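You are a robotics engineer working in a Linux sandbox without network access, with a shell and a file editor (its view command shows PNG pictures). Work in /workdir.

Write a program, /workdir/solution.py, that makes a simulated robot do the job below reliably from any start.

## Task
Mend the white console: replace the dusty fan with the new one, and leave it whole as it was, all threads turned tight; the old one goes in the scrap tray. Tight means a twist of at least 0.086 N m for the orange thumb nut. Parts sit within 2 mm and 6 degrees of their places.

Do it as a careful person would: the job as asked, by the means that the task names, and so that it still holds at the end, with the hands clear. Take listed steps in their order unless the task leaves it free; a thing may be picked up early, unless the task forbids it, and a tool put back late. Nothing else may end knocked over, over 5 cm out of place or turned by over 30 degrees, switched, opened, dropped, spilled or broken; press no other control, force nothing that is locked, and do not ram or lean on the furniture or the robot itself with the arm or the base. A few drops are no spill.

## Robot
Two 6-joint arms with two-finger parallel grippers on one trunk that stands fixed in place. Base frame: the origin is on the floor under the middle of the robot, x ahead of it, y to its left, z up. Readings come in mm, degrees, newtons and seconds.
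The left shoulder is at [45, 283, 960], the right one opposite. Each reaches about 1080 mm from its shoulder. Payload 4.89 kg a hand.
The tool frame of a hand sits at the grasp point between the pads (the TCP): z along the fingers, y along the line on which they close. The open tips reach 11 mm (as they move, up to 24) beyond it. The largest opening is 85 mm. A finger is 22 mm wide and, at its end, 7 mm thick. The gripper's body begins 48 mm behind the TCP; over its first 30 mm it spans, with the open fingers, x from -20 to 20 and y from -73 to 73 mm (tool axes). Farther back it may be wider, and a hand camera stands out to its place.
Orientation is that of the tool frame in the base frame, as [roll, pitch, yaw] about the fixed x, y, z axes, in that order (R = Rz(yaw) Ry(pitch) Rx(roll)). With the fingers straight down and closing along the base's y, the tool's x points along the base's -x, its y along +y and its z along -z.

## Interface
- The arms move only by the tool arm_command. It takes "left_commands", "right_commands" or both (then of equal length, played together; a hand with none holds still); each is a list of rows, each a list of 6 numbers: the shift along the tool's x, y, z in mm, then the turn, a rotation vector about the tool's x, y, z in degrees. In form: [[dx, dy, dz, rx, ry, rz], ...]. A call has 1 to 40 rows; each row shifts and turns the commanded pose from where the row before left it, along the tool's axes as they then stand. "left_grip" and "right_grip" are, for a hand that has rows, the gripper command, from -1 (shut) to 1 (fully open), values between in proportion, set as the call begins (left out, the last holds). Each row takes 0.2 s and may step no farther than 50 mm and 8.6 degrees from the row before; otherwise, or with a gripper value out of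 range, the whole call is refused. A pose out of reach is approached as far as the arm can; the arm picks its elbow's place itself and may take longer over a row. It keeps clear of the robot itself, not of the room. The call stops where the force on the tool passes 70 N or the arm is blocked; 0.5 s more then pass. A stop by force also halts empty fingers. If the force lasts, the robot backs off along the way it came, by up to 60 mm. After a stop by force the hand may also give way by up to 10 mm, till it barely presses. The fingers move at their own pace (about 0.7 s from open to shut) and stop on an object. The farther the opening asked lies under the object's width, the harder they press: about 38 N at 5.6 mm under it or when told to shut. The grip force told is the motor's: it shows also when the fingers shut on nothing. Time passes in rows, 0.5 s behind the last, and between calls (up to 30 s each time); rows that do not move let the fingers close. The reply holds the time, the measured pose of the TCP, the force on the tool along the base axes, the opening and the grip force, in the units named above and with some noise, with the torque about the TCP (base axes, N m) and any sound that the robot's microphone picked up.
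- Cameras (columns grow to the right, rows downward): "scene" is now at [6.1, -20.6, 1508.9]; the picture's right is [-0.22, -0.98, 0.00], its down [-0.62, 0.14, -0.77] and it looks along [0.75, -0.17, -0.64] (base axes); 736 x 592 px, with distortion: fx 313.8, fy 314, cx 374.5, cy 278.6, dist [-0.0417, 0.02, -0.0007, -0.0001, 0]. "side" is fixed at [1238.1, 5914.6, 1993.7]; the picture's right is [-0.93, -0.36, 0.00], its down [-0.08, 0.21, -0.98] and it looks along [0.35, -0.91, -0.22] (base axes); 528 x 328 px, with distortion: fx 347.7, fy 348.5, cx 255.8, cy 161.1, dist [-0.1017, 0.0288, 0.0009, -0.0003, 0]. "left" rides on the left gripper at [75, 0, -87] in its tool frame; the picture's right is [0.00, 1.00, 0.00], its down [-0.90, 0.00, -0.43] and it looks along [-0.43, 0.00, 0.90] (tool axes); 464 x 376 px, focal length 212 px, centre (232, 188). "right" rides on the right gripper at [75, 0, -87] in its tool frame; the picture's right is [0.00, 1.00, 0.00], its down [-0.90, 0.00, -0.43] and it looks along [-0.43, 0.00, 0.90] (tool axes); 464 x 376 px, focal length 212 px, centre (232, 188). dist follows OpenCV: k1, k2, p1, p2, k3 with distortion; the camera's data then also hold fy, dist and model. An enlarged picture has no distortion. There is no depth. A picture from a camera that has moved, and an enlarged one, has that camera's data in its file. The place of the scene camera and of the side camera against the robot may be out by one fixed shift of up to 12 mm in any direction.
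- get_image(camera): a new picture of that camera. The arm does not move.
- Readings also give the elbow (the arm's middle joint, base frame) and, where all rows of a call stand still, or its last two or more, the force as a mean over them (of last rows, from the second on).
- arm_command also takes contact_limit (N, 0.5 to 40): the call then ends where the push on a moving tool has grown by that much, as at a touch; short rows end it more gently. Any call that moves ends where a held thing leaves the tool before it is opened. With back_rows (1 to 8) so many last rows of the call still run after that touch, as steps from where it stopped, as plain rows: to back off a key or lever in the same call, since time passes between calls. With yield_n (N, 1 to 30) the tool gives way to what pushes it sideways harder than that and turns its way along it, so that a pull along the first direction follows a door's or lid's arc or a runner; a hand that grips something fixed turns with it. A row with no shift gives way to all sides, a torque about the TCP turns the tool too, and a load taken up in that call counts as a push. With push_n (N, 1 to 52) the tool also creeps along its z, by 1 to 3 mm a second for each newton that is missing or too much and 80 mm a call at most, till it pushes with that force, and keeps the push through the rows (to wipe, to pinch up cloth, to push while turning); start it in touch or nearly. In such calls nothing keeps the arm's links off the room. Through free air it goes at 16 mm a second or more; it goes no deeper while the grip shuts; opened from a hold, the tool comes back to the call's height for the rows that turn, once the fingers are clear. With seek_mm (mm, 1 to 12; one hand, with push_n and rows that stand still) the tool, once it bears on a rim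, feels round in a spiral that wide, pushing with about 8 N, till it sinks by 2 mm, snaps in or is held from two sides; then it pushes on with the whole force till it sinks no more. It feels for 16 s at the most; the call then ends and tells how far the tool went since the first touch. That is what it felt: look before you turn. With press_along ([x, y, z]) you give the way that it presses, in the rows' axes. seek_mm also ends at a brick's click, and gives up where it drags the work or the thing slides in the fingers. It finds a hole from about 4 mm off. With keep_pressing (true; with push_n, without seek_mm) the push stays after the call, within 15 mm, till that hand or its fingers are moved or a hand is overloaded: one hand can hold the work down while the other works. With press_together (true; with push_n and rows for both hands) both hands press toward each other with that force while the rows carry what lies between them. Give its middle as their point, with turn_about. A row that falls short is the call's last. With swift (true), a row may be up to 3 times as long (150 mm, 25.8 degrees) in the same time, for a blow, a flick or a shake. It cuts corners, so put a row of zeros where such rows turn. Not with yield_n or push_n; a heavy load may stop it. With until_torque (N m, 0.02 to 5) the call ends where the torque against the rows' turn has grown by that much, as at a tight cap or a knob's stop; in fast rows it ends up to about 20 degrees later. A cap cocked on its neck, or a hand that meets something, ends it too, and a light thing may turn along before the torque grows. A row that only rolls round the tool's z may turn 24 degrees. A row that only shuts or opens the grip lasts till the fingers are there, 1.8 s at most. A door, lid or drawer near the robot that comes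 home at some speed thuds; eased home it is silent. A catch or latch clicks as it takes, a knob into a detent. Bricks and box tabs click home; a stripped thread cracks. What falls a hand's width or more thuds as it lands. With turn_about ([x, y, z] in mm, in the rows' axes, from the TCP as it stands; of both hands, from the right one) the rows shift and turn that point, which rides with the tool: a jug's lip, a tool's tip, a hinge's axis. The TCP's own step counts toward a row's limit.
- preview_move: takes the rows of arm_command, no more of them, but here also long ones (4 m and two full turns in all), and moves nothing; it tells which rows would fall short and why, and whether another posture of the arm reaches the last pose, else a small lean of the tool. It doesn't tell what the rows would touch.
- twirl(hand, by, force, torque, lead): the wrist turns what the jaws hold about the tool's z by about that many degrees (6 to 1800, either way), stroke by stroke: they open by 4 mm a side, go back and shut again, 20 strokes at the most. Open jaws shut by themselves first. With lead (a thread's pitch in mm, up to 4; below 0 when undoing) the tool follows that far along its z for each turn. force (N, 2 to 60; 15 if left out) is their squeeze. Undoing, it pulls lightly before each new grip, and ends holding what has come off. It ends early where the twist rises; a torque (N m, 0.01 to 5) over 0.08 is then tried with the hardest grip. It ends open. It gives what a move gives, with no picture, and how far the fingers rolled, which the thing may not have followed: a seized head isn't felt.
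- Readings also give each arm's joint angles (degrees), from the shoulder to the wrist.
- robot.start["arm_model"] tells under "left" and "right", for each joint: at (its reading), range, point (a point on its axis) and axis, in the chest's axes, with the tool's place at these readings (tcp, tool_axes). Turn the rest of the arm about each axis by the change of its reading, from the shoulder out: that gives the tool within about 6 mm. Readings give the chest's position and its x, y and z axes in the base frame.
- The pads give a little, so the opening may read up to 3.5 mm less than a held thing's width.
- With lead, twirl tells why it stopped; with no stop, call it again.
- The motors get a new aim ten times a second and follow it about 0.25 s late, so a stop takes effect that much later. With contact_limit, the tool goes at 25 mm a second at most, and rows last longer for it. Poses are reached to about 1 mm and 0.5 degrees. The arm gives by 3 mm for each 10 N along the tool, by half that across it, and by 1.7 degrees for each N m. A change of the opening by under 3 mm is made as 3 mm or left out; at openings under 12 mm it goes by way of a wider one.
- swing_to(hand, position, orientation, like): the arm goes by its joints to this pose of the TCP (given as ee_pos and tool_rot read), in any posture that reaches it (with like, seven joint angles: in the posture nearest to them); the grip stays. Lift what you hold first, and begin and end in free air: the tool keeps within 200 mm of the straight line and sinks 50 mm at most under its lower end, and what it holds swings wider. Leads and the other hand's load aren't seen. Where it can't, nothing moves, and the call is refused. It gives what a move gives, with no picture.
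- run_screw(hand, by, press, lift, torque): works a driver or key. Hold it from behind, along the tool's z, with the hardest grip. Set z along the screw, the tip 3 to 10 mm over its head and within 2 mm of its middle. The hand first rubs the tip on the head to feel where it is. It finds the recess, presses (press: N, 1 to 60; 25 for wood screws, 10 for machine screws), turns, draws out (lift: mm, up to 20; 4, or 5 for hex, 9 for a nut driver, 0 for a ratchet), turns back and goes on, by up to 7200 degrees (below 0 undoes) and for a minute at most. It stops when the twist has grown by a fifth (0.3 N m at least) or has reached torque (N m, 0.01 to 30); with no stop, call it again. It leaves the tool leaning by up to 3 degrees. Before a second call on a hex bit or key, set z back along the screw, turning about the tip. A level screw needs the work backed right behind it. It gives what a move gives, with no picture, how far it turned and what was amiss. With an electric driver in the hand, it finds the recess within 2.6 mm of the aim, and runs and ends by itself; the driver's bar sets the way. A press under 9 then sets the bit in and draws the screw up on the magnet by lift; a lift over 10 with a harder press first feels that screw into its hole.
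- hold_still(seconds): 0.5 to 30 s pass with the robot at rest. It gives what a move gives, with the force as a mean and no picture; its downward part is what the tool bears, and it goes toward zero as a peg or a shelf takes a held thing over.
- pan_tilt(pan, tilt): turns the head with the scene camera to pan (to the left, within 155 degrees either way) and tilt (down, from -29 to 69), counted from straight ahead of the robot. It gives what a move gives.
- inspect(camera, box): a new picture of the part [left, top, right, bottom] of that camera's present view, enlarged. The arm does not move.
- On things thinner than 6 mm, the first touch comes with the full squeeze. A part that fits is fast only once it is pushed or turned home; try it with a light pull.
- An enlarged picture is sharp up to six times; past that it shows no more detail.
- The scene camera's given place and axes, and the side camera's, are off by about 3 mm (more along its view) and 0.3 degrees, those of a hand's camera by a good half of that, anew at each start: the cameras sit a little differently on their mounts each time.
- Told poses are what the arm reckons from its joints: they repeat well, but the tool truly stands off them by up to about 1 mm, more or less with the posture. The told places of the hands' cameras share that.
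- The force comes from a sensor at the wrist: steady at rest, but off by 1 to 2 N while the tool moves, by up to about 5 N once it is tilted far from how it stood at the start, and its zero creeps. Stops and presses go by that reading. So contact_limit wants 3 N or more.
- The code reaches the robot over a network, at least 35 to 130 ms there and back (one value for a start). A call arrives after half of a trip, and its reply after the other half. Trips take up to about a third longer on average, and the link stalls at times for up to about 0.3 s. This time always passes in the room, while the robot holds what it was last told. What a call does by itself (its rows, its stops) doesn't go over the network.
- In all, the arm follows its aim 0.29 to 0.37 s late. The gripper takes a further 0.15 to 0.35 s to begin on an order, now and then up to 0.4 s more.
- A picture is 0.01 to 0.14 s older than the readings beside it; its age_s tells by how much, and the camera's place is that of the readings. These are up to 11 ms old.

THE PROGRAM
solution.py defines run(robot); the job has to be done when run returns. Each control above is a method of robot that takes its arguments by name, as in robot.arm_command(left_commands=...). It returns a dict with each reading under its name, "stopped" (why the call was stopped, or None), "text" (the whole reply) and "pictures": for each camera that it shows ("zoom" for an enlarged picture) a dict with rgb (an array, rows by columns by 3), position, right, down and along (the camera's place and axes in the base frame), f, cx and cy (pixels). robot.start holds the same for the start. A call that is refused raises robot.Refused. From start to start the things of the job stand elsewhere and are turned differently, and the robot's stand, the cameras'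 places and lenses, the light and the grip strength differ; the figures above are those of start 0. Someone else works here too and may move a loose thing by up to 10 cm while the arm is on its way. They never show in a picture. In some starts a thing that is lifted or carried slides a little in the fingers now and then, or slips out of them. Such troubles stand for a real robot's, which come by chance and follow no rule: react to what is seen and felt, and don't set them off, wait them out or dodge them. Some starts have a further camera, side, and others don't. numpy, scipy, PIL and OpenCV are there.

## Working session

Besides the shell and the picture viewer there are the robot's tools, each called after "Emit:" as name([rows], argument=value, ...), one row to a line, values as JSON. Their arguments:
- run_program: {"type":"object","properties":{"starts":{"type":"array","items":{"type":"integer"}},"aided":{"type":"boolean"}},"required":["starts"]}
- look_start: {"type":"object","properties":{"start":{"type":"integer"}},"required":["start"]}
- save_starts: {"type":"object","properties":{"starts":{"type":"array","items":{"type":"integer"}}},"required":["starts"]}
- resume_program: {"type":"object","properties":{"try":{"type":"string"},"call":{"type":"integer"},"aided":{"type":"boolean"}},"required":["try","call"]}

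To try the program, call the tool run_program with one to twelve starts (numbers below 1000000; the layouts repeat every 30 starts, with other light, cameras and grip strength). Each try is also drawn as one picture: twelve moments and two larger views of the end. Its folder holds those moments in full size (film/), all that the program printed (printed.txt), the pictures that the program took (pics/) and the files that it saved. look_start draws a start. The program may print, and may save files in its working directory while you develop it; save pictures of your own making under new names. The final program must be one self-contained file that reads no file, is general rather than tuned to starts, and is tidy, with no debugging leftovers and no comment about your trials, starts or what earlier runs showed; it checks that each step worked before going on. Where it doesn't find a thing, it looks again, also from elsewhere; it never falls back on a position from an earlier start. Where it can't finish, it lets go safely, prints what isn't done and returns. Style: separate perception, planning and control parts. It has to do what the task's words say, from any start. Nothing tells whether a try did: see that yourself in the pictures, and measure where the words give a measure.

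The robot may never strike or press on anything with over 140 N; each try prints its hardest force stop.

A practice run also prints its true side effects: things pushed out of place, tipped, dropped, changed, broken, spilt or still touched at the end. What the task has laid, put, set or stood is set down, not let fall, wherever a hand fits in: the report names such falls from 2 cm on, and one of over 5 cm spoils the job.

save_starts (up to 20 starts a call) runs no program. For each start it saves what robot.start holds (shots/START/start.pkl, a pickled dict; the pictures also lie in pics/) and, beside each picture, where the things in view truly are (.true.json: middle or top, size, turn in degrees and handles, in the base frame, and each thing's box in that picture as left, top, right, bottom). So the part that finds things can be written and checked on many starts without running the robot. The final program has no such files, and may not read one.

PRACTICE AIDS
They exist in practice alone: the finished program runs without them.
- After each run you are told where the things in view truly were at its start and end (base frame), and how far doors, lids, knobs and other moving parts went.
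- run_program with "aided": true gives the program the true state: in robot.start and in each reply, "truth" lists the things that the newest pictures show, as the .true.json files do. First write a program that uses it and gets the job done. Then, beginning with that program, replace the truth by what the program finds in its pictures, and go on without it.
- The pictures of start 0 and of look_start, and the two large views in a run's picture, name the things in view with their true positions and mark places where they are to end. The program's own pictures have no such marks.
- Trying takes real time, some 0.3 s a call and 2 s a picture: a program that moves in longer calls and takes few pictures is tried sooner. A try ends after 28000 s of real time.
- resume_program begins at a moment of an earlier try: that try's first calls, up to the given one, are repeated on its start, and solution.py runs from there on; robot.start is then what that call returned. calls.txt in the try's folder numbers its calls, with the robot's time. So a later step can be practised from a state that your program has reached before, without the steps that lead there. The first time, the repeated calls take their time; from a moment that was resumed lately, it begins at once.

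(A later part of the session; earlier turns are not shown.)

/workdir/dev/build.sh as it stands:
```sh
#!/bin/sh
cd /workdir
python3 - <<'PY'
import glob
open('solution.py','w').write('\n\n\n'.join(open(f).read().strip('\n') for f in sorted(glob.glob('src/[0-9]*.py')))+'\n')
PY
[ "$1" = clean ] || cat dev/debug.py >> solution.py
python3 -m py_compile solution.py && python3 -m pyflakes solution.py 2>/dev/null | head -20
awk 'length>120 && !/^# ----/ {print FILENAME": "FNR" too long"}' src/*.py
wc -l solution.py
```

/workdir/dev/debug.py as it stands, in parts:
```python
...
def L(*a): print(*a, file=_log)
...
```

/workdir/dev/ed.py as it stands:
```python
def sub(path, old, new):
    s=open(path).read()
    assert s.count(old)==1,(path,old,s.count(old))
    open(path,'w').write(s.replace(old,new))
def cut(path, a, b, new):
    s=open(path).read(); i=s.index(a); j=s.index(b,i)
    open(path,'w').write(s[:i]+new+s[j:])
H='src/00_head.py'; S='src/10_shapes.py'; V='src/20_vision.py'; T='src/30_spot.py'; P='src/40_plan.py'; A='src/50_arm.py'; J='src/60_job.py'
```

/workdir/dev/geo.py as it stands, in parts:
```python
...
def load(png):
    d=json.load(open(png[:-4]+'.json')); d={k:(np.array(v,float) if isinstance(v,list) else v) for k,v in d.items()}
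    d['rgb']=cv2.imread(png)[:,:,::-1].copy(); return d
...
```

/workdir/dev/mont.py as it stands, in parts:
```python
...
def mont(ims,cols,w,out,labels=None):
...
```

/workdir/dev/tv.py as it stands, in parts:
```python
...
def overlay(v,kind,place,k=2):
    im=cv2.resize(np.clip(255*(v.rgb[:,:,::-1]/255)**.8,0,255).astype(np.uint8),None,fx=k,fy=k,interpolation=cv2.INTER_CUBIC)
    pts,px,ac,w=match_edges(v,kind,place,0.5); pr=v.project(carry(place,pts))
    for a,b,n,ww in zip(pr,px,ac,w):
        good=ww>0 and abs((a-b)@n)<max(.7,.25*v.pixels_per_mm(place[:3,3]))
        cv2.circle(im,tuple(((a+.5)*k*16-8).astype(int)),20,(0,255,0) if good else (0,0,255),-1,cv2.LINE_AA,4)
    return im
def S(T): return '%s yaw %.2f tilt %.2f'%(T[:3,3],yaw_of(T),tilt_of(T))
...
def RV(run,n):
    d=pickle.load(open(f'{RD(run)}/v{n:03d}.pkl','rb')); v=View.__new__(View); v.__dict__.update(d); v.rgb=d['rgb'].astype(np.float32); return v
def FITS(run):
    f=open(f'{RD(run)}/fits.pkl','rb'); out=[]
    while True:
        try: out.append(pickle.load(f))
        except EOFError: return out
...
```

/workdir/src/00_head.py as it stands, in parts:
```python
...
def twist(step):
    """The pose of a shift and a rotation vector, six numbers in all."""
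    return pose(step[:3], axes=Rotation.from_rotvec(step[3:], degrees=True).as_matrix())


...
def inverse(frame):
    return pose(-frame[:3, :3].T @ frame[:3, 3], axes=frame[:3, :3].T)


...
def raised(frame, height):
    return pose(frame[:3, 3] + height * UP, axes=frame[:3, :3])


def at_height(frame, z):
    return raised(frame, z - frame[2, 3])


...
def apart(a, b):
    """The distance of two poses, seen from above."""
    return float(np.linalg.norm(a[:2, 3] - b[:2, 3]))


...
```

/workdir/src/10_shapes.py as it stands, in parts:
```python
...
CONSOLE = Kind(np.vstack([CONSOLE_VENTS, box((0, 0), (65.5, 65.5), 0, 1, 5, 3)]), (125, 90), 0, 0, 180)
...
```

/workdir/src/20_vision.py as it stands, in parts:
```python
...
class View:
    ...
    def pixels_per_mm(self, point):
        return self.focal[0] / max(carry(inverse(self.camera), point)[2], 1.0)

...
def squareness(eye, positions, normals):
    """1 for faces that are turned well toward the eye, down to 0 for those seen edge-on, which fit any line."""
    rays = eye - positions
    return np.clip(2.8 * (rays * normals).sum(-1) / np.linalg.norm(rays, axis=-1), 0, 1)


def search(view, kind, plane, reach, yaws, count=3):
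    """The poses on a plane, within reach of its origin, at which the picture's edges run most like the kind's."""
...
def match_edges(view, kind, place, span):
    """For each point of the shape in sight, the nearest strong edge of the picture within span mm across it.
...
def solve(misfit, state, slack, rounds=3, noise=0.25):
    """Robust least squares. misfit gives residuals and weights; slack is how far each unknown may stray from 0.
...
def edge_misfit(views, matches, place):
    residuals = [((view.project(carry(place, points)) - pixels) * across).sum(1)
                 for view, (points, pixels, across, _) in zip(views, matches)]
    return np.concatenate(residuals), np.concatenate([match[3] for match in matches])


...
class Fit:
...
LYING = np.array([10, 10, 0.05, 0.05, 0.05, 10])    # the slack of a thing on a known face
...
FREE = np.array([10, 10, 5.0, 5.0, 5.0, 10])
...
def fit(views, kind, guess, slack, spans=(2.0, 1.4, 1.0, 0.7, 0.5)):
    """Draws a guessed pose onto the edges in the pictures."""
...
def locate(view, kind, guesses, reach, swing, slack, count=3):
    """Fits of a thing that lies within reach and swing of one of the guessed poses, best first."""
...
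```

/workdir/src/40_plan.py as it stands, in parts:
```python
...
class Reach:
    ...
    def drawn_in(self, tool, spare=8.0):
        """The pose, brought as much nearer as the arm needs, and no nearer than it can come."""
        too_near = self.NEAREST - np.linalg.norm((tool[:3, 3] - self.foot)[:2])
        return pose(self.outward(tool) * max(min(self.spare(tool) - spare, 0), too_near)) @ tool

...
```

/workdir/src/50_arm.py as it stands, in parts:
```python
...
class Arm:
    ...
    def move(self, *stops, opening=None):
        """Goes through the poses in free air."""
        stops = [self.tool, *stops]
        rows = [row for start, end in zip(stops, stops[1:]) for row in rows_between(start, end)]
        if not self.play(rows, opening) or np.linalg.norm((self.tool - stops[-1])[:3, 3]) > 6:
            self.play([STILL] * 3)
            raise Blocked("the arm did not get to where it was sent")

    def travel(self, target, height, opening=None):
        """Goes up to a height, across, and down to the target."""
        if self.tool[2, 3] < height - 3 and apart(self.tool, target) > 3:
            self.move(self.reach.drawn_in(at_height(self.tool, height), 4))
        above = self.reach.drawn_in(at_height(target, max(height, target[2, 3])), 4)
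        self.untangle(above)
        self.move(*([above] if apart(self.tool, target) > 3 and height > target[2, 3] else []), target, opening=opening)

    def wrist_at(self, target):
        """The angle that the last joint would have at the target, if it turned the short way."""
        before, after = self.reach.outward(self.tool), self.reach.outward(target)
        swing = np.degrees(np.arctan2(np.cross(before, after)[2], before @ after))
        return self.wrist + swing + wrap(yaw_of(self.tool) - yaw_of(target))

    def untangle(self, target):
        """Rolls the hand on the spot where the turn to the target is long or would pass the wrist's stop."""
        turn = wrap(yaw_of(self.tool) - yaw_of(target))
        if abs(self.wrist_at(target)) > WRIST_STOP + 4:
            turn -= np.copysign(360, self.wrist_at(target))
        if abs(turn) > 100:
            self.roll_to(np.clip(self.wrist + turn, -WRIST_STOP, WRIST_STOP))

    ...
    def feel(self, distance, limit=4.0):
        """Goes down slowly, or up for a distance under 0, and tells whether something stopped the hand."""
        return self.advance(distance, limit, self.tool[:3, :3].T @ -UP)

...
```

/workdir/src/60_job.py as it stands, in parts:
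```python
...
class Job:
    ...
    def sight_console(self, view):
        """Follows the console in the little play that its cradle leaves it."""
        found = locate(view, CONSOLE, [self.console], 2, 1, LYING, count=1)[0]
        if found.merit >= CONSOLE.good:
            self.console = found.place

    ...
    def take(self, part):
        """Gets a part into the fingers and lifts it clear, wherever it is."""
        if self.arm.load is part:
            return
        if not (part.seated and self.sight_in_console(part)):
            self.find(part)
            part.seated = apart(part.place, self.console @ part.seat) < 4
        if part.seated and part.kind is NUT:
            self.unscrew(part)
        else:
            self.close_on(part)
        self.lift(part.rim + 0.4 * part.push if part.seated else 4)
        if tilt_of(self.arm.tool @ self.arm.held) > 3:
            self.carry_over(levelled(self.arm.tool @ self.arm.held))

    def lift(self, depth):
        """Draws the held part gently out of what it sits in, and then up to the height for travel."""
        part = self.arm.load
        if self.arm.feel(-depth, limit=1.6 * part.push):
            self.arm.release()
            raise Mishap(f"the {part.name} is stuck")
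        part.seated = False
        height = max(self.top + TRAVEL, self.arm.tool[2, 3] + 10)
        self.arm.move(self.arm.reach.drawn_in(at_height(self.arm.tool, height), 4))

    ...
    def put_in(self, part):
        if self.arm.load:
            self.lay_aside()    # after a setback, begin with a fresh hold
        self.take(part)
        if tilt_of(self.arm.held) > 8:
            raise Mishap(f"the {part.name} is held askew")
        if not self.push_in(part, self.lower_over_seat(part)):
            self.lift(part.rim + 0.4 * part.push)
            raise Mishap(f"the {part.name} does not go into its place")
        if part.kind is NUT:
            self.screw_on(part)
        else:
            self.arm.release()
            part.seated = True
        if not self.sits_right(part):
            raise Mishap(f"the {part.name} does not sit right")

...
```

```bash
cd /workdir && grep -n "STEP 8\|STEP 9" runs/036_start10/log.txt; n=$(grep -n "STEP 8" runs/036_start10/log.txt | cut -d: -f1); dev/fl 036_start10 $n $((n+75)) 170 | grep -v TRUE
```

```text
327:STEP 8 call 167
STEP 8 call 167
put_in new fan t324 #167
take new fan t324 #167
find new fan t324 #167
examine new fan t324 #167
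  #168 t327  n7 {} [-216.58   95.31   49.68] y-118.81 t0.32 j-158 F [0.4, -0.3, 0.3] Tz 0.0 w 85.2 0.1 
  #169 t329  n7 {'t_grip': 1.0} [-249.12 -221.68   63.69] y-118.81 t14.27 j-160 F [-0.8, -0.2, -1.4] Tz -0.01 w 85.2 0.0 
  #171 t331  n2 {'t_grip': 1.0} [-212.65 -152.89   63.79] y-118.71 t13.82 j-163 F [-1.3, -0.2, -1.3] Tz -0.04 w 85.2 0.0 
    fit v27 FAN [-212.17 -121.17  -68.26] y-118.67 t13.77 vs guess [ 0.58  0.91  9.96 -6.42 12.1   0.7 ] q [0.94, 0.94, 0.94, 0.94] seen 0.71 0.4s
    fit v28 FAN [-212.73 -120.61  -68.26] y-118.67 t13.86 vs guess [ 0.35  0.15  9.96 -6.68 12.07  0.73] q [0.98, 0.98, 0.98, 0.51] seen 0.78 0.4s
close_on new fan t331 #172
  #173 t333  n1 {'t_grip': 0.67} [-212.37 -130.33   56.01] y-118.81 t13.83 j-162 F [-1.0, 0.3, -0.8] Tz -0.05 w 71.2 0.1 
  #174 t338  n22 {'_limit': 6} [-213.89 -129.38  -29.49] y-118.31 t13.83 j-163 F [-0.7, 0.0, -1.4] Tz -0.01 w 71.2 0.1 
  #175 t340  n3 {} [-212.9  -130.09  -29.49] y-118.71 t13.83 j-162 F [-2.1, -0.5, -1.2] Tz -0.05 w 71.2 0.1 
  #176 t342  n7 {'_limit': 6} [-213.54 -125.9   -46.08] y-118.81 t13.83 j-162 F [-0.9, -1.0, -0.7] Tz 0.0 w 71.2 0.0 
  #177 t343  n1 {'t_grip': 0.45} [-213.54 -125.9   -46.38] y-118.81 t13.83 j-162 F [-1.8, -0.9, -0.6] Tz -0.03 w 61.2 0.1 
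  #178 t345  n1 {'t_grip': -1.0} [-213.54 -126.04  -46.18] y-118.61 t13.83 j-162 F [-1.2, -0.7, -0.2] Tz -0.02 w 60.0 41.5 
    held [ -0.43   0.     0.07   0.15  -0.   180.  ]
  #179 t346  n2 {'_limit': 16.0} [-213.54 -126.18  -42.28] y-118.61 t13.83 j-162 F [-1.8, -0.4, -1.4] Tz -0.05 w 60.0 41.5 
  #180 t347  n2 {} [-213.09 -125.37   49.82] y-118.61 t13.79 j-162 F [-1.1, -1.1, -2.3] Tz 0.0 w 60.0 42.1 
  #181 t348  n2 {} [-213.39 -120.28   50.13] y-118.61 t0.07 j-161 F [0.0, -0.2, -0.6] Tz -0.01 w 60.0 41.4 
lower_over_seat new fan t348 #181
  #182 t351  n8 {} [-0.81  0.07 49.65] y-179.81 t0.38 j-114 F [0.3, -0.3, -1.0] Tz -0.01 w 60.0 41.6 
measure_held  t351 #183
    fit v30 FAN [ 0.1  -0.14 26.73] y0.10 t0.28 vs guess [ 0.28  0.07 -0.02 -0.1  -0.1  -0.18] q [0.96, 0.96, 0.96, 0.96] seen 0.75 0.3s
    held [ -0.71  -0.07   0.05   0.3   -0.16 179.82]
    fit v29 CONSOLE [0.35 0.45 0.09] y-0.00 t0.11 vs guess [ 0.35  0.45  0.09 -0.    0.11 -0.  ] q [1.0] seen 0.83 0.0s
  #185 t352  n1 {} [-0.53 -0.26 12.96] y-179.70 t0.09 j-114 F [-0.1, -0.2, -0.4] Tz 0.0 w 60.0 41.2 
  #186 t356  n16 {'_limit': 4.0} [  0.04   0.27 -19.14] y-179.70 t0.09 j-114 F [-0.4, 0.0, -0.2] Tz 0.01 w 60.0 41.9 stopped in row 16 touch
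  #187 t357  n3 {'_limit': 10.0} [ -0.03   0.34 -19.14] y-179.70 t0.18 j-114 F [-0.7, 0.1, 0.0] Tz 0.01 w 60.0 41.8 stopped in row 3 touch
  #188 t359  n1 {'t_grip': 0.6} [ -0.03   0.34 -19.14] y-179.70 t0.09 j-114 F [0.2, 0.2, -0.5] Tz 0.01 w 68.8 0.1 
  #189 t361  n8 {} [  0.18   0.13 -16.93] y9.09 t0.88 j58 F [3.5, -4.8, 4.0] Tz 10.21 w 69.2 0.3 
  #190 t363  n2 {'t_grip': 1.0} [ 0.52 -0.3  47.77] y-9.50 t0.65 j76 F [0.4, -0.2, 0.0] Tz -0.02 w 85.2 0.0 
    fit v31 CONSOLE [-1.18  1.36  0.  ] y0.99 t0.00 vs guess [-1.18  1.36  0.    0.    0.    0.99] q [0.1] seen 0.88 0.0s
    fit v32 FAN [ -0.41   1.45 -43.81] y6.22 t1.25 vs guess [-0.41  1.45 -1.81 -1.25 -0.05  6.22] q [0.25, 0.24, 0.17] seen 0.78 0.0s
!! put_in Mishap the new fan does not sit right
put_in new fan t363 #192
take new fan t363 #192
  #193 t364  n2 {'t_grip': 1.0} [-0.55  0.33 49.76] y0.30 t0.15 j67 F [0.4, 0.1, 0.2] Tz 0.0 w 85.2 0.1 
    fit v33 CONSOLE [-1.76  2.37 -0.  ] y0.30 t0.00 vs guess [-1.76  2.37 -0.   -0.   -0.    0.3 ] q [0.11] seen 0.95 0.0s
    fit v34 FAN [ -3.58   3.58 -42.72] y-5.25 t3.08 vs guess [-3.58  3.58 -0.72  1.22  2.83 -5.28] q [0.17, 0.17, 0.15] seen 0.78 0.0s
find new fan t364 #195
examine new fan t364 #195
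  #196 t365  n2 {'t_grip': 1.0} [74.9  -0.19 50.44] y0.10 t0.07 j62 F [-0.4, 0.6, -0.2] Tz 0.0 w 85.2 0.1 
  #198 t366  n2 {'t_grip': 1.0} [-0.55 -0.24 49.16] y-0.40 t0.25 j67 F [1.3, 0.4, 0.3] Tz -0.01 w 85.2 0.1 
```

```bash
cd /workdir && cat > /tmp/e.py <<'E'
exec(open('dev/ed.py').read())
cut(A,'''        if self.tool[2, 3] < height - 3 and apart''','''    def wrist_at''','''        if self.tool[2, 3] < height - 3:
            self.move(self.reach.drawn_in(at_height(self.tool, height), 4))
        above = self.reach.drawn_in(at_height(target, max(height, target[2, 3])), 4)
        self.untangle(above)
        self.move(above, target, opening=opening)

''')
cut(J,'''        found = locate(view, CONSOLE, [self.console], 2, 1''','''        if found.merit >= CONSOLE.good''','''        found = max(locate(view, CONSOLE, [self.console], 8, 1, LYING, count=5),
                    key=lambda f: f.merit - 0.005 * apart(f.place, self.console))
''')
sub(J,"part.seated = apart(part.place, self.console @ part.seat) < 4","part.seated = apart(part.place, self.console @ part.seat) < 8")
sub(J,"        self.lift(part.rim + 0.4 * part.push if part.seated else 4)\n","        self.lift()\n")
sub(J,"    def lift(self, depth):","    def lift(self):")
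sub(J,"        if self.arm.feel(-depth, limit=1.6 * part.push):","        if self.arm.feel(-part.rim - 0.4 * part.push, limit=1.6 * part.push):")
sub(J,"            self.lift(part.rim + 0.4 * part.push)\n","            self.lift()\n")
E
python3 /tmp/e.py; dev/build.sh
cat > /tmp/a.py <<'E'
exec(open('dev/tv.py').read())
from multiprocessing import Pool
def one(d):
    run=d[5:]; out=[]
    for n,name,gs,a,k,res,scr in FITS(run):
        if name!='CONSOLE': continue
        v=RV(run,n); v.screens=scr
        fs=locate(v,CONSOLE,gs,8,1,LYING,count=5)
        b=max(fs,key=lambda f:f.merit-0.005*apart(f.place,gs[0]))
        others=[f.merit for f in fs if apart(f.place,b.place)>2]
        out.append((run,n,v.load,round(apart(b.place,res[0][0]),2),round(b.merit,2),round(b.merit-max(others,default=0),2)))
    return out
with Pool(8) as p: R=sum(p.map(one,sorted(glob.glob('runs/03[26]_*'))),[])
print(len(R))
for r in R:
    if r[3]>0.3 or r[4]<0.85 or r[5]<0.05: print(r)
E
nproc; python3 /tmp/a.py
```

```text
1654 solution.py
2
410
('032_start1', 8, None, 0.0, 0.72, -0.03)
('032_start1', 17, None, 0.0, 0.76, 0.03)
('032_start1', 34, 'guard', 0.0, 0.74, -0.01)
('032_start1', 57, 'dust filter', 3.57, 0.88, 0.01)
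('032_start1', 61, 'hatch', 0.0, 0.95, 0.04)
('032_start12', 50, 'dust filter', 0.0, 0.89, 0.04)
('032_start21', 15, None, 0.0, 0.87, -0.02)
('032_start21', 50, None, 0.0, 0.87, -0.02)
('032_start21', 58, 'hatch', 0.0, 0.9, 0.04)
('032_start22', 62, 'hatch', 0.0, 0.96, 0.02)
('032_start26', 44, 'second nut', 6.68, 0.58, 0.08)
('032_start26', 45, None, 0.01, 0.42, -0.02)
('032_start26', 49, None, 0.07, 0.42, -0.0)
('032_start26', 53, None, 0.0, 0.4, -0.02)
('032_start26', 57, None, 0.0, 0.44, 0.0)
('032_start26', 61, None, 0.05, 0.44, -0.0)
('032_start7', 57, 'dust filter', 0.0, 0.94, 0.01)
('036_start10', 31, None, 1.71, 0.13, -0.01)
('036_start10', 33, None, 1.04, 0.12, 0.0)
('036_start10', 42, 'new fan', 6.73, 0.15, 0.02)
('036_start10', 48, 'new fan', 5.09, 0.13, -0.01)
('036_start10', 53, 'new fan', 6.84, 0.17, 0.03)
('036_start13', 7, None, 2.45, 0.98, 0.11)
('036_start14', 51, 'dust filter', 0.0, 0.94, 0.0)
('036_start16', 58, 'dust filter', 0.0, 0.94, 0.0)
('036_start16', 69, 'hatch', 3.0, 0.96, 0.0)
('036_start19', 7, None, 5.98, 0.98, 0.11)
('036_start19', 9, None, 6.04, 1.0, 0.11)
('036_start19', 11, None, 6.02, 1.0, 0.11)
('036_start2', 8, None, 0.0, 0.78, 0.01)
('036_start2', 55, None, 0.0, 0.83, 0.03)
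('036_start3', 54, 'hatch', 0.0, 1.0, 0.04)
('036_start9', 55, 'hatch', 0.0, 0.94, -0.0)
```

```bash
cd /workdir && cat > /tmp/a.py <<'E'
exec(open('dev/tv.py').read())
ims=[];L=[]
for run,m in (('032_start1',57),('036_start16',69),('032_start1',8),('032_start1',34)):
    for n,name,gs,a,k,res,scr in FITS(run):
        if name!='CONSOLE' or n!=m: continue
        v=RV(run,n); v.screens=scr
        print(run,n,'old',S(inverse(gs[0])@res[0][0]),res[0][1:])
        for f in locate(v,CONSOLE,gs,8,1,LYING,count=5): print('    ',S(inverse(gs[0])@f.place),round(f.merit,2),round(f.seen,2))
        ims.append(overlay(v,CONSOLE,res[0][0])); L.append(run+' %d'%n)
mont(ims,2,900,'dev/t.png',L)
E
python3 /tmp/a.py
```

```text
032_start1 57 old [-0.44  2.01  0.03] yaw 0.02 tilt 0.01 (0.868421052631579, 0.4956521739130435)
     [-0.43 -1.57  0.03] yaw 0.02 tilt 0.01 0.88 0.5
     [-0.44  5.3   0.03] yaw 0.04 tilt 0.01 0.88 0.5
     [-0.44  2.01  0.03] yaw 0.02 tilt 0.01 0.87 0.5
     [-0.43 -7.18  0.03] yaw 0.02 tilt 0.01 0.82 0.5
     [5.55 0.3  0.03] yaw 0.02 tilt 0.01 0.74 0.53
036_start16 69 old [-0.06 -1.    0.01] yaw -0.02 tilt 0.02 (0.9420289855072463, 0.45)
     [-0.06  2.    0.01] yaw -0.02 tilt 0.02 0.96 0.44
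     [-0.07 -5.31  0.01] yaw -0.03 tilt 0.02 0.95 0.44
     [-0.06 -1.    0.01] yaw -0.02 tilt 0.03 0.94 0.45
     [ 5.92  4.   -0.01] yaw -0.01 tilt 0.00 0.77 0.43
     [ 5.92 -1.   -0.01] yaw -0.01 tilt 0.00 0.77 0.44
032_start1 8 old [ 0.81 -0.14 -0.14] yaw 0.22 tilt 0.10 (0.7149321266968326, 0.9608695652173913)
     [ 0.79  8.   -0.16] yaw 0.22 tilt 0.15 0.75 0.97
     [ 0.86 -8.14 -0.16] yaw 0.23 tilt 0.16 0.74 0.97
     [ 0.81 -0.14 -0.14] yaw 0.22 tilt 0.10 0.72 0.96
     [-5.17 -0.23 -0.12] yaw 0.23 tilt 0.09 0.55 0.9
     [ 6.78 -0.1  -0.12] yaw 0.22 tilt 0.08 0.51 0.96
032_start1 34 old [ 0.33 -0.18 -0.08] yaw -0.07 tilt 0.02 (0.7416107382550335, 0.6478260869565218)
     [ 0.34 -8.14 -0.05] yaw -0.06 tilt 0.05 0.76 0.64
     [ 0.33 -0.18 -0.08] yaw -0.07 tilt 0.02 0.74 0.65
     [ 0.36  7.88 -0.06] yaw -0.07 tilt 0.05 0.74 0.64
     [-5.66 -0.17 -0.06] yaw -0.06 tilt 0.01 0.61 0.58
     [ 6.3  -0.18 -0.06] yaw -0.06 tilt 0.01 0.55 0.64
```

View /workdir/dev/t.png

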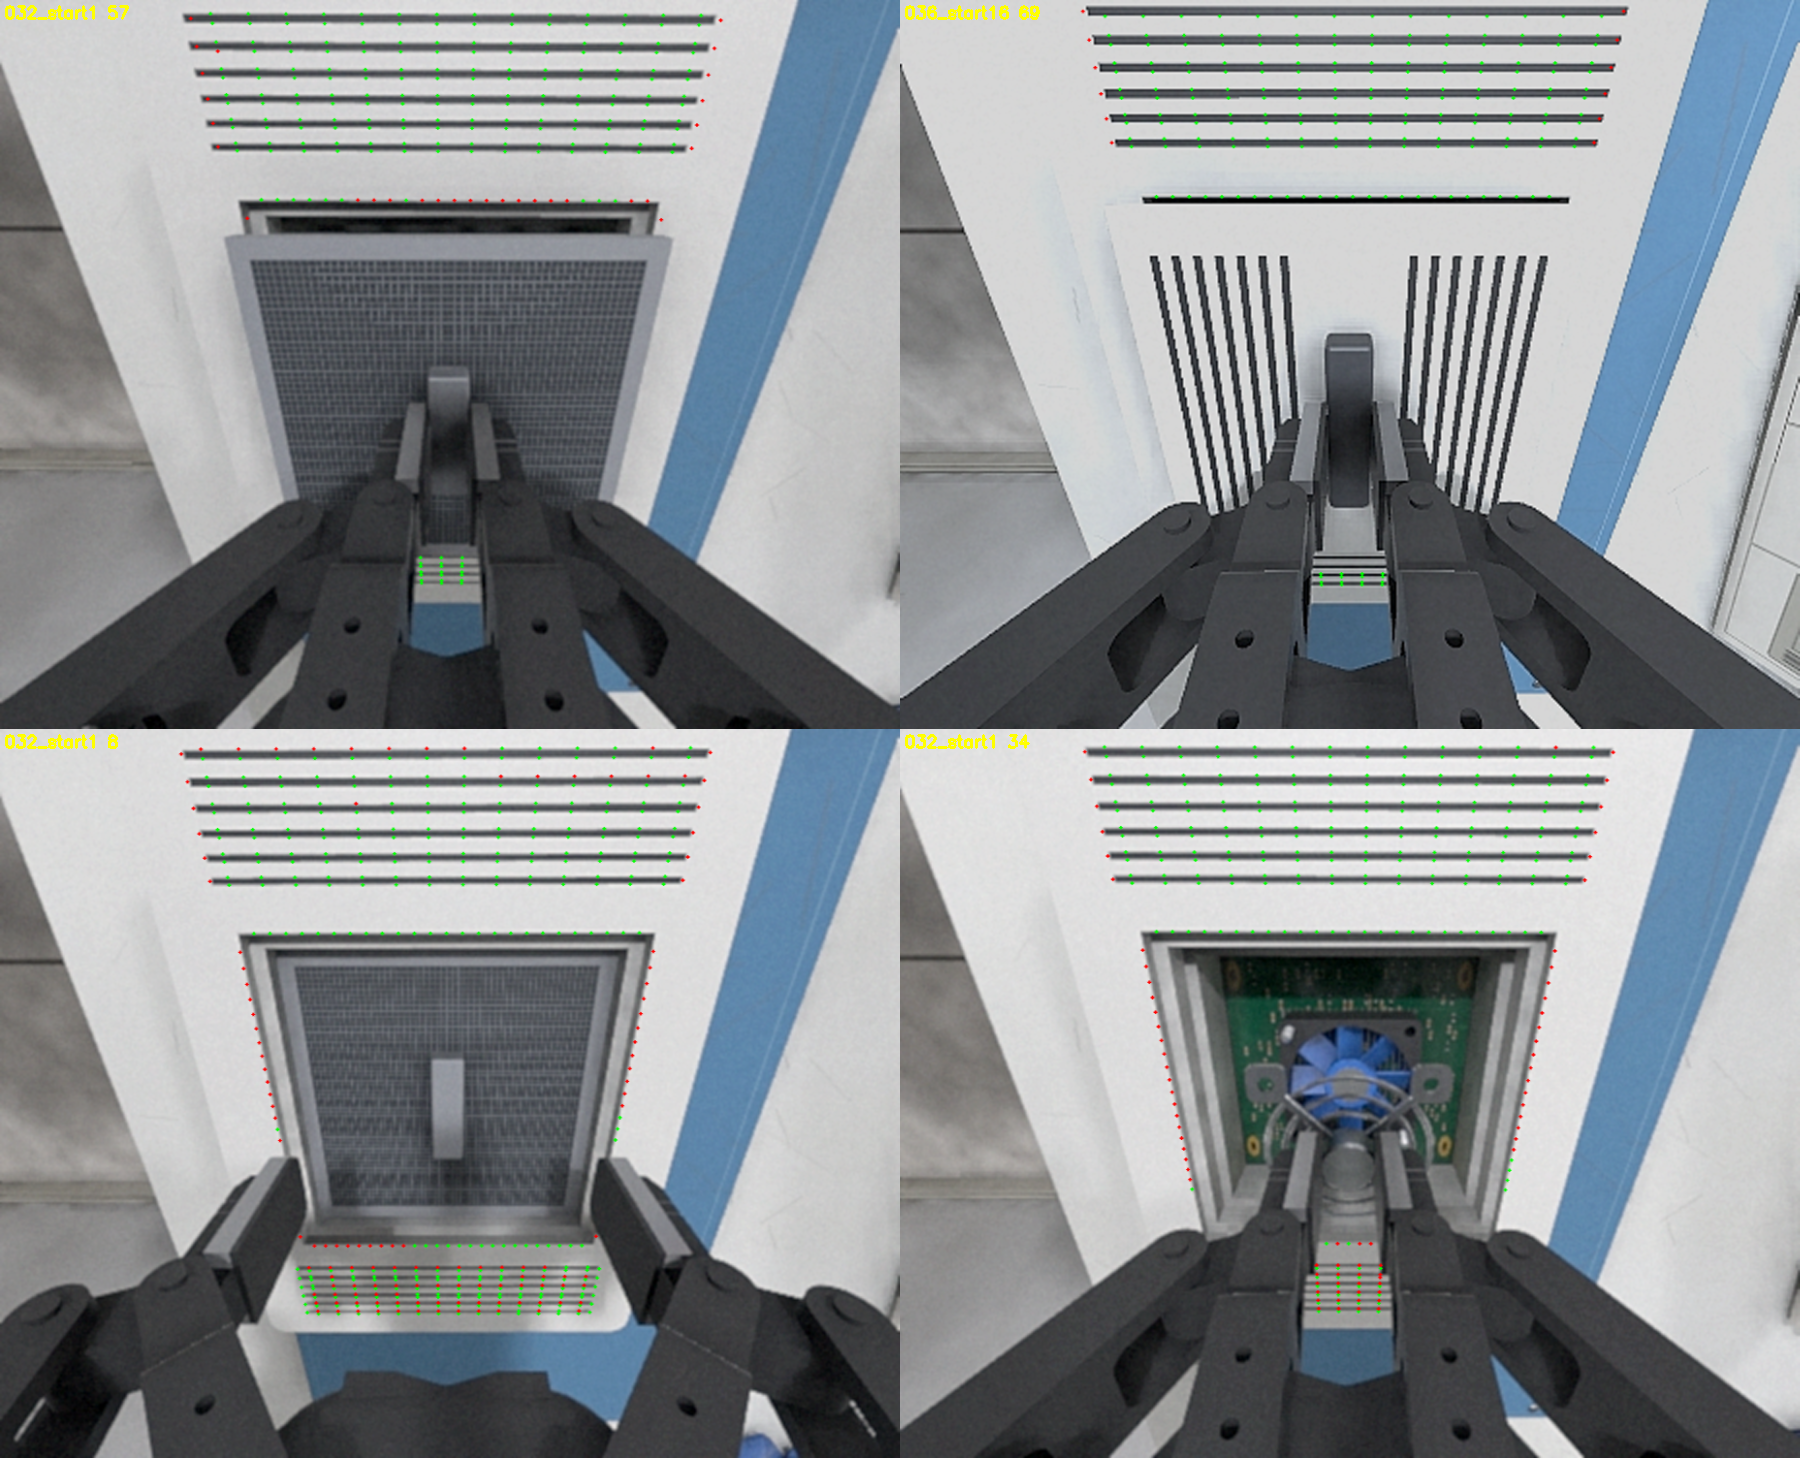

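```bash
cd /workdir && cat > /tmp/a.py <<'E'
exec(open('dev/tv.py').read())
import json,re
for run in ('032_start1','036_start2','032_start21','036_start16'):
    log=open(f'runs/{run}/log.txt').read()
    for n,name,gs,a,k,res,scr in FITS(run):
        if name!='CONSOLE': continue
        v=RV(run,n); v.screens=scr
        call=int(re.search(r'#(\d+) view %d\b'%n,log).group(1))
        js=glob.glob(f'runs/{run}/pics/{call:03d}_*.json') or glob.glob(f'runs/{run}/pics/{call+1:03d}_*.json')
        age=json.load(open(js[0])).get('age_s') if js else None
        f=max((fit([v],CONSOLE,raised(gs[0],h),FREE) for h in (-2,-1,0,1,2)),key=lambda f:f.merit)
        prev=re.findall(r'#%d t\d+ +n(\d+) [^\[]*(\[[^\]]*\])'%(call-1),log)
        print(run,n,v.load,'age',age,'old %.2f'%res[0][1],'free',S(inverse(gs[0])@f.place),'%.2f'%f.merit,prev, (inverse(gs[0])@v.tool)[:3,3])
E
python3 /tmp/a.py
```

```text
032_start1 6 None age 0.108 old 0.95 free [-0.12 -0.18  0.04] yaw -0.23 tilt 0.12 0.95 [('9', '[ 0.13 -0.15 49.2 ]')] [ 0.18 -0.59 48.96]
032_start1 8 None age 0.13 old 0.71 free [ 0.73 -0.15 -0.96] yaw 0.22 tilt 0.11 1.00 [('10', '[ 0.25  0.59 51.21]')] [ 0.67  0.1  50.16]
032_start1 10 None age None old 1.00 free [-0.54 -0.11 -0.29] yaw -0.00 tilt 0.16 0.99 [('9', '[-0.07  0.87 51.75]')] [-0.04  0.04 51.52]
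032_start1 12 None age None old 0.96 free [ 0.19  0.04 -0.57] yaw -0.04 tilt 0.18 1.00 [('4', '[ 0.27  0.99 50.2 ]')] [ 0.96  0.22 49.16]
032_start1 14 None age None old 0.99 free [-0.47  0.58  0.1 ] yaw 0.04 tilt 0.19 0.99 [('5', '[ 0.45  0.74 50.81]')] [ 0.14  0.86 50.82]
032_start1 17 None age None old 0.76 free [ 0.48 -0.74 -0.97] yaw -0.01 tilt 0.11 1.00 [('4', '[-0.09  1.22 51.04]')] [ 0.36  0.23 49.81]
032_start1 28 new fan age None old 1.00 free [-0.15  0.46 -0.32] yaw 0.01 tilt 0.17 1.00 [('7', '[ 0.16  0.01 51.31]')] [ 0.5  -0.3  50.24]
032_start1 30 None age None old 0.96 free [-0.27 -0.12  0.46] yaw -0.01 tilt 0.14 1.00 [('2', '[-0.32 -0.31 49.96]')] [ 0.04 -0.73 50.12]
032_start1 34 guard age 0.114 old 0.74 free [ 0.24 -0.21 -0.96] yaw -0.07 tilt 0.05 1.00 [('4', '[ 0.    0.16 51.88]')] [ 0.3  -0.29 50.91]
032_start1 36 None age None old 1.00 free [-0.43  0.14  0.25] yaw 0.05 tilt 0.01 1.00 [('2', '[ 0.22 -0.23 49.56]')] [ 0.21 -0.59 49.56]
032_start1 47 second nut age 0.106 old 0.92 free [ 0.29 -0.43 -0.44] yaw -0.10 tilt 0.61 0.96 [('7', '[25.48 25.63 49.04]')] [25.82 24.96 48.29]
032_start1 48 None age None old 0.99 free [-0.1   0.22  0.27] yaw -0.01 tilt 0.05 1.00 [('1', '[-0.91  0.01 49.63]')] [-0.44 -0.19 49.6 ]
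032_start1 52 first nut age None old 1.00 free [0.25 0.12 0.08] yaw -0.03 tilt 0.29 1.00 [('4', '[-24.88 -25.17  49.8 ]')] [-24.53 -25.39  49.83]
032_start1 53 None age None old 1.00 free [-0.17 -0.32 -0.02] yaw 0.04 tilt 0.12 1.00 [('1', '[ 0.6   0.03 50.02]')] [ 0.68 -0.4  49.74]
032_start1 57 dust filter age None old 0.87 free [-0.35  0.18  0.42] yaw 0.00 tilt 0.18 0.98 [('9', '[ 0.25  0.41 50.84]')] [ 0.54  0.24 50.53]
032_start1 58 None age None old 0.99 free [ 0.33 -1.77  0.29] yaw -0.02 tilt 0.04 1.00 [('1', '[ 0.82  0.1  49.51]')] [ 0.74 -0.04 49.7 ]
032_start1 61 hatch age None old 0.95 free [ 0.56 -0.19 -0.56] yaw -0.00 tilt 0.16 0.99 [('10', '[ 1.04 -1.17 51.83]')] [ 1.6  -1.65 50.92]
032_start1 62 None age None old 0.96 free [-0.45  0.33  0.12] yaw 0.03 tilt 0.08 0.96 [('1', '[ 0.49  0.19 49.46]')] [ 0.43 -0.04 49.38]
032_start1 67 None age None old 0.90 free [ 0.31  0.09 -0.49] yaw 0.05 tilt 0.09 0.98 [('11', '[ 0.19 -0.05 50.54]')] [ 0.75 -0.23 49.86]
036_start2 6 None age 0.032 old 0.89 free [-0.    0.2  -0.18] yaw 0.00 tilt 0.08 0.90 [('9', '[-0.48 -0.69 50.39]')] [-0.68 -0.65 50.53]
036_start2 8 None age 0.04 old 0.78 free [ 0.29 -0.22 -0.72] yaw -0.03 tilt 0.12 0.94 [('10', '[ 0.42 -0.27 48.71]')] [ 0.63 -0.54 48.21]
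036_start2 10 None age None old 0.97 free [-0.18  0.06 -0.  ] yaw -0.00 tilt 0.18 0.97 [('9', '[-0.48 -1.98 49.11]')] [-0.23 -2.37 49.08]
036_start2 12 None age None old 0.96 free [ 0.35  0.21 -0.18] yaw 0.00 tilt 0.10 0.92 [('5', '[-0.08  0.85 49.78]')] [ 0.42  0.78 49.76]
036_start2 14 None age None old 0.89 free [-0.23 -0.05 -0.64] yaw -0.01 tilt 0.13 0.96 [('7', '[-0.12  0.29 50.81]')] [ 0.08  0.25 50.1 ]
036_start2 17 None age None old 0.95 free [-0.26  0.1   0.01] yaw 0.05 tilt 0.15 0.95 [('4', '[ 0.01 -0.52 50.59]')] [-0.   -0.62 50.69]
036_start2 28 new fan age None old 0.96 free [ 0.   -0.18 -0.42] yaw -0.01 tilt 0.10 0.93 [('7', '[ 0.7   0.49 49.87]')] [ 0.75  0.34 49.62]
036_start2 30 None age None old 0.94 free [ 0.   -0.2   0.17] yaw -0.01 tilt 0.12 0.98 [('2', '[-0.22  0.1  49.21]')] [-0.04 -0.35 49.62]
036_start2 34 guard age 0.023 old 0.98 free [-0.03 -0.04 -0.32] yaw -0.01 tilt 0.09 0.95 [('4', '[ 0.09  0.15 50.55]')] [ 0.71 -0.36 49.49]
036_start2 36 None age None old 0.95 free [-0.06  0.24 -0.1 ] yaw -0.01 tilt 0.06 0.93 [('2', '[-0.35 -0.29 49.78]')] [-0.09 -0.36 49.79]
036_start2 40 second nut age 0.029 old 0.89 free [-0.03 -0.59 -0.33] yaw -0.02 tilt 0.61 0.87 [('7', '[24.81 23.41 49.19]')] [25.01 23.13 48.7 ]
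036_start2 41 None age None old 0.97 free [ 0.21  0.26 -0.08] yaw -0.04 tilt 0.09 0.95 [('1', '[ 0.44 -0.38 50.53]')] [ 0.57 -0.39 50.5 ]
036_start2 45 first nut age None old 0.98 free [-0.23  0.1   0.09] yaw 0.02 tilt 0.24 0.98 [('5', '[-25.19 -24.05  50.44]')] [-24.93 -24.17  50.66]
036_start2 46 None age None old 0.97 free [ 0.18  0.03 -0.16] yaw -0.03 tilt 0.01 0.96 [('1', '[-0.4   0.33 49.62]')] [-0.2   0.24 49.74]
036_start2 50 dust filter age None old 0.97 free [ 0.21  0.07 -0.01] yaw -0.01 tilt 0.01 0.97 [('9', '[ 0.31  1.21 49.35]')] [ 0.96  1.18 48.89]
036_start2 51 None age None old 0.98 free [-0.43 -0.27 -0.08] yaw 0.01 tilt 0.05 0.96 [('1', '[ 0.03 -0.91 49.55]')] [ 0.16 -1.04 49.34]
036_start2 54 hatch age None old 0.94 free [0.29 0.29 0.1 ] yaw 0.02 tilt 0.12 0.99 [('10', '[ 0.87 -0.94 51.86]')] [ 1.26 -1.12 51.39]
036_start2 55 None age None old 0.82 free [-0.25 -0.22  0.36] yaw 0.01 tilt 0.02 0.92 [('1', '[-0.6   0.49 49.66]')] [-0.63  0.4  49.78]
036_start2 60 None age 0.017 old 0.89 free [0.21 0.08 0.1 ] yaw -0.01 tilt 0.04 0.91 [('11', '[-0.44 -0.71 49.1 ]')] [-0.03 -0.89 49.09]
032_start21 7 None age 0.05 old 1.00 free [0.09 0.05 0.13] yaw -0.00 tilt 0.05 1.00 [('6', '[ 0.49 -0.6  49.5 ]')] [ 0.81 -0.48 49.27]
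032_start21 9 None age 0.039 old 1.00 free [-0.27 -0.22  0.02] yaw -0.00 tilt 0.05 1.00 [('10', '[-0.08 -0.15 49.94]')] [ 0.01 -0.23 49.89]
032_start21 11 None age None old 0.99 free [ 0.13  0.3  -0.11] yaw -0.00 tilt 0.06 0.99 [('6', '[ 1.11 -0.02 50.52]')] [ 1.3   0.22 50.62]
032_start21 13 None age None old 1.00 free [-0.03 -0.16  0.14] yaw 0.02 tilt 0.07 1.00 [('4', '[ 0.43  1.58 49.29]')] [ 0.45  1.64 49.2 ]
032_start21 15 None age None old 0.87 free [ 0.01 -0.01  0.06] yaw -0.00 tilt 0.00 1.00 [('5', '[ 0.31  0.13 49.4 ]')] [ 0.01  0.33 49.53]
032_start21 18 None age None old 1.00 free [ 0.12 -1.12 -0.05] yaw -0.01 tilt 0.03 1.00 [('6', '[-0.28  0.59 49.57]')] [ 0.08  0.65 49.46]
032_start21 29 new fan age None old 1.00 free [-0.29 -0.17 -0.29] yaw 0.01 tilt 0.02 1.00 [('6', '[-0.74  0.3  50.  ]')] [-0.85 -0.1  49.63]
032_start21 31 None age None old 1.00 free [ 0.09  0.18 -0.11] yaw 0.01 tilt 0.04 1.00 [('2', '[ 0.19 -0.12 49.84]')] [ 0.05 -0.29 49.79]
032_start21 35 guard age 0.042 old 1.00 free [ 0.07  0.12 -0.05] yaw 0.01 tilt 0.06 1.00 [('6', '[-1.1   0.4  50.69]')] [-0.66  0.66 50.33]
032_start21 37 None age None old 1.00 free [0.   0.07 0.16] yaw -0.04 tilt 0.03 1.00 [('2', '[ 0.23  0.01 50.31]')] [ 0.33 -0.1  50.08]
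032_start21 41 second nut age 0.053 old 1.00 free [ 0.27 -0.32  0.33] yaw -0.03 tilt 0.22 1.00 [('5', '[24.42 25.99 51.4 ]')] [25.03 25.87 51.49]
032_start21 42 None age None old 1.00 free [-0.09  0.15 -0.37] yaw 0.00 tilt 0.05 1.00 [('1', '[-0.01 -0.1  49.42]')] [ 0.07 -0.07 49.18]
032_start21 46 first nut age None old 1.00 free [-0.09 -0.02 -0.02] yaw 0.00 tilt 0.12 1.00 [('3', '[-24.47 -25.51  49.63]')] [-24.02 -25.41  49.2 ]
032_start21 49 first nut age 0.046 old 1.00 free [-0.16  0.16  0.35] yaw 0.02 tilt 0.31 1.00 [('3', '[-25.54 -24.82  50.15]')] [-25.4  -24.98  49.97]
032_start21 50 None age None old 0.87 free [ 0.01 -0.11 -0.05] yaw -0.07 tilt 0.04 1.00 [('1', '[ 0.16 -0.05 50.23]')] [ 0.29 -0.24 49.98]
032_start21 54 dust filter age None old 1.00 free [ 0.15 -1.07  0.05] yaw -0.02 tilt 0.05 1.00 [('6', '[ 0.3   0.87 49.53]')] [ 0.49  1.02 49.41]
032_start21 55 None age None old 1.00 free [-0.26 -0.03  0.09] yaw 0.00 tilt 0.05 1.00 [('1', '[-0.45 -0.69 50.82]')] [-0.46 -0.69 50.75]
032_start21 58 hatch age None old 0.90 free [ 0.08 -0.2   0.32] yaw 0.00 tilt 0.09 0.90 [('10', '[-1.54  2.14 49.67]')] [-1.56  1.89 49.71]
032_start21 59 None age None old 0.99 free [ 0.03 -0.   -0.06] yaw -0.02 tilt 0.01 0.99 [('1', '[-0.1  -0.23 50.31]')] [-0.1  -0.19 50.12]
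032_start21 64 None age 0.047 old 1.00 free [-0.05 -0.01  0.02] yaw 0.04 tilt 0.02 1.00 [('11', '[-0.44 -0.33 51.44]')] [-0.36 -0.39 51.28]
036_start16 7 None age 0.035 old 0.99 free [-0.09  0.11 -0.02] yaw 0.03 tilt 0.05 0.99 [('6', '[-0.41  0.66 49.9 ]')] [-0.64  1.07 49.64]
036_start16 9 None age 0.032 old 1.00 free [ 0.4  -0.18 -0.01] yaw -0.03 tilt 0.04 1.00 [('10', '[-0.2   1.26 49.62]')] [-0.24  1.14 49.52]
036_start16 11 None age None old 1.00 free [-0.44 -0.09 -0.01] yaw 0.02 tilt 0.01 1.00 [('9', '[-0.38 -0.32 51.61]')] [-0.47 -0.27 51.54]
036_start16 13 None age None old 1.00 free [-0.07  0.22 -0.11] yaw 0.02 tilt 0.01 1.00 [('4', '[-0.51 -0.09 50.02]')] [-0.68  0.09 49.83]
036_start16 15 None age None old 1.00 free [ 0.26  0.   -0.15] yaw -0.03 tilt 0.05 1.00 [('7', '[ 0.18  0.75 49.58]')] [ 0.14  0.71 49.24]
036_start16 22 None age None old 1.00 free [-0.22  0.06  0.03] yaw 0.03 tilt 0.01 1.00 [('5', '[ 0.46 -0.81 50.65]')] [-0.01 -0.71 50.45]
036_start16 33 new fan age None old 0.99 free [ 0.09 -0.   -0.01] yaw -0.04 tilt 0.04 0.99 [('6', '[ 0.76 -0.65 51.14]')] [ 0.45 -0.57 50.99]
036_start16 35 None age 0.032 old 1.00 free [-0.1  -0.11 -0.04] yaw 0.02 tilt 0.03 1.00 [('2', '[-0.6  -0.08 49.34]')] [-0.85 -0.21 49.04]
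036_start16 42 guard age 0.046 old 1.00 free [-0.16  0.14  0.03] yaw 0.01 tilt 0.14 1.00 [('3', '[-0.08  0.17 50.66]')] [-0.53  0.17 50.25]
036_start16 44 None age None old 1.00 free [ 0.35  0.12 -0.09] yaw -0.01 tilt 0.02 1.00 [('2', '[ 0.15 -0.38 49.95]')] [ 0.2  -0.38 49.58]
036_start16 48 second nut age 0.055 old 0.99 free [-0.08 -0.34  0.23] yaw -0.04 tilt 0.07 0.99 [('7', '[23.94 25.83 49.93]')] [23.93 25.47 50.12]
036_start16 49 None age None old 1.00 free [-0.18  0.18  0.19] yaw 0.04 tilt 0.03 1.00 [('1', '[-0.43  0.06 49.92]')] [-0.64  0.04 49.83]
036_start16 53 first nut age None old 1.00 free [ 0.22  0.12 -0.15] yaw -0.01 tilt 0.19 1.00 [('4', '[-25.09 -24.19  50.62]')] [-24.95 -24.26  50.49]
036_start16 54 None age None old 1.00 free [-0.01 -0.01  0.17] yaw -0.03 tilt 0.01 1.00 [('1', '[ 0.26  0.15 49.87]')] [ 0.1   0.1  49.88]
036_start16 58 dust filter age None old 0.94 free [0.15 0.22 0.14] yaw 0.05 tilt 0.12 1.00 [('9', '[-0.82  0.3  50.88]')] [-0.97  0.46 50.98]
036_start16 59 None age None old 1.00 free [ 0.05  1.11 -0.17] yaw 0.02 tilt 0.03 1.00 [('1', '[ 0.52 -0.27 49.75]')] [ 0.36 -0.1  49.75]
036_start16 69 hatch age None old 0.94 free [-0.04  0.06  0.05] yaw -0.01 tilt 0.07 1.00 [('10', '[-0.21 -2.45 51.94]')] [-0.3  -2.21 51.78]
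036_start16 70 None age None old 0.98 free [-0.22  0.85 -0.08] yaw -0.02 tilt 0.05 0.98 [('1', '[ 0.46  0.32 49.23]')] [ 0.04  0.27 48.78]
036_start16 75 None age None old 0.99 free [ 0.19  0.01 -0.08] yaw 0.01 tilt 0.04 0.99 [('11', '[-0.17  0.46 49.47]')] [-0.34  0.38 49.41]
```

```bash
cd /workdir && cat > /tmp/a.py <<'E'
import os; os.environ['OMP_NUM_THREADS']='1'; os.environ['OPENBLAS_NUM_THREADS']='1'
exec(open('dev/tv.py').read())
cv2.setNumThreads(1)
from multiprocessing import Pool
G=[0]
def fit(views, kind, guess, slack, spans=(2.0, 1.4, 1.0, 0.7, 0.5)):
    state = np.zeros(6); scale=views[0].pixels_per_mm(guess[:3,3])
    for span in spans:
        matches = [match_edges(view, kind, guess @ twist(state), span) for view in views]
        state = solve(lambda s: edge_misfit(views, matches, guess @ twist(s)), state, slack, noise=max(0.25,G[0]*(span-0.5)*scale))
    place = guess @ twist(state)
    residual, weights = edge_misfit(views, matches, place)
    near = max(0.7, 0.25 * views[0].pixels_per_mm(place[:3, 3]))
    quality = (np.minimum(2 * weights, 1) * (np.abs(residual) < near)).sum() / max(len(weights), 1)
    quality *= squareness(views[0].camera[:3, 3], place[:3, 3], place[:3, 2])
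    return Fit(place, float(quality), len(weights) / len(views) / len(kind.shape))
def one(d):
    run=d[5:]; out=[]
    for n,name,gs,a,k,res,scr in FITS(run):
        if a[0]>12 or n==0: continue
        v=RV(run,n); v.screens=scr; old=Fit(*res[0]); row=[run,n,name,v.load,old.merit]
        for g in (0.3,0.6):
            G[0]=g; b=locate(v,globals()[name],gs,*a,**k)[0]
            row+=[b.merit,float(np.linalg.norm((b.place-old.place)[:3,3]))]
        out.append(row)
    return out
with Pool(2) as p: R=sum(p.map(one,[d for d in sorted(glob.glob('runs/03[26]_*')) if d[5:] not in('036_start10','036_start19','032_start26','036_start13')]),[])
pickle.dump(R,open('/tmp/R.pkl','wb'))
for name in sorted({r[2] for r in R}):
    a=np.array([r[4:] for r in R if r[2]==name]); print(name,len(a),'mean',a.mean(0).round(3),'better',[(a[:,i]>a[:,0]+.03).sum() for i in(1,3)],'worse',[(a[:,i]<a[:,0]-.03).sum() for i in(1,3)])
for r in R:
    if max(r[6],r[8])>0.5: print(r[:4],np.array(r[4:]))
E
time python3 /tmp/a.py
```

```text
CLOSED_CONSOLE 40 mean [1. 1. 0. 1. 0.] better [np.int64(0), np.int64(0)] worse [np.int64(0), np.int64(0)]
CONSOLE 372 mean [0.98 0.98 0.02 0.98 0.02] better [np.int64(7), np.int64(7)] worse [np.int64(0), np.int64(0)]
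FAN 86 mean [0.92 0.92 0.   0.92 0.01] better [np.int64(0), np.int64(1)] worse [np.int64(0), np.int64(0)]
FILTER 82 mean [0.89 0.89 0.02 0.89 0.02] better [np.int64(2), np.int64(1)] worse [np.int64(0), np.int64(0)]
GUARD 80 mean [0.84 0.84 0.09 0.84 0.12] better [np.int64(0), np.int64(0)] worse [np.int64(0), np.int64(0)]
HATCH 97 mean [0.98 0.98 0.   0.98 0.01] better [np.int64(0), np.int64(0)] worse [np.int64(0), np.int64(0)]
NUT 78 mean [0.93 0.94 0.01 0.94 0.01] better [np.int64(10), np.int64(8)] worse [np.int64(5), np.int64(2)]
['032_start11', 39, 'GUARD', 'guard'] [0.78 0.78 0.61 0.76 0.18]
['032_start12', 35, 'GUARD', 'guard'] [0.81 0.8  0.54 0.83 0.57]
['032_start17', 17, 'GUARD', 'guard'] [0.83 0.82 0.53 0.82 0.5 ]
['032_start21', 15, 'CONSOLE', None] [0.87 1.   1.05 1.   1.05]
['032_start21', 36, 'GUARD', 'guard'] [0.83 0.83 0.   0.83 0.63]
['032_start21', 50, 'CONSOLE', None] [0.87 1.   1.19 1.   1.19]
['032_start7', 57, 'CONSOLE', 'dust filter'] [0.94 1.   1.18 1.   1.18]
['032_start8', 35, 'GUARD', 'guard'] [0.8  0.81 0.61 0.8  0.6 ]
['036_start14', 51, 'FILTER', 'dust filter'] [0.81 0.8  0.54 0.8  0.54]
['036_start14', 51, 'CONSOLE', 'dust filter'] [0.94 1.   0.78 1.   0.78]
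['036_start16', 17, 'GUARD', 'guard'] [0.84 0.85 0.58 0.85 0.58]
['036_start16', 21, 'GUARD', 'guard'] [0.82 0.83 0.   0.83 0.51]
['036_start16', 58, 'CONSOLE', 'dust filter'] [0.94 1.   1.04 1.   1.04]
['036_start16', 69, 'CONSOLE', 'hatch'] [0.94 1.   1.03 1.   1.04]
['036_start3', 16, 'GUARD', 'guard'] [0.77 0.78 1.98 0.77 1.96]
['036_start4', 40, 'GUARD', 'guard'] [0.81 0.81 0.   0.81 0.7 ]
['036_start9', 55, 'CONSOLE', 'hatch'] [0.94 0.98 1.06 0.98 1.06]
real	2m3.525s
user	3m40.261s
sys	0m5.143s
```

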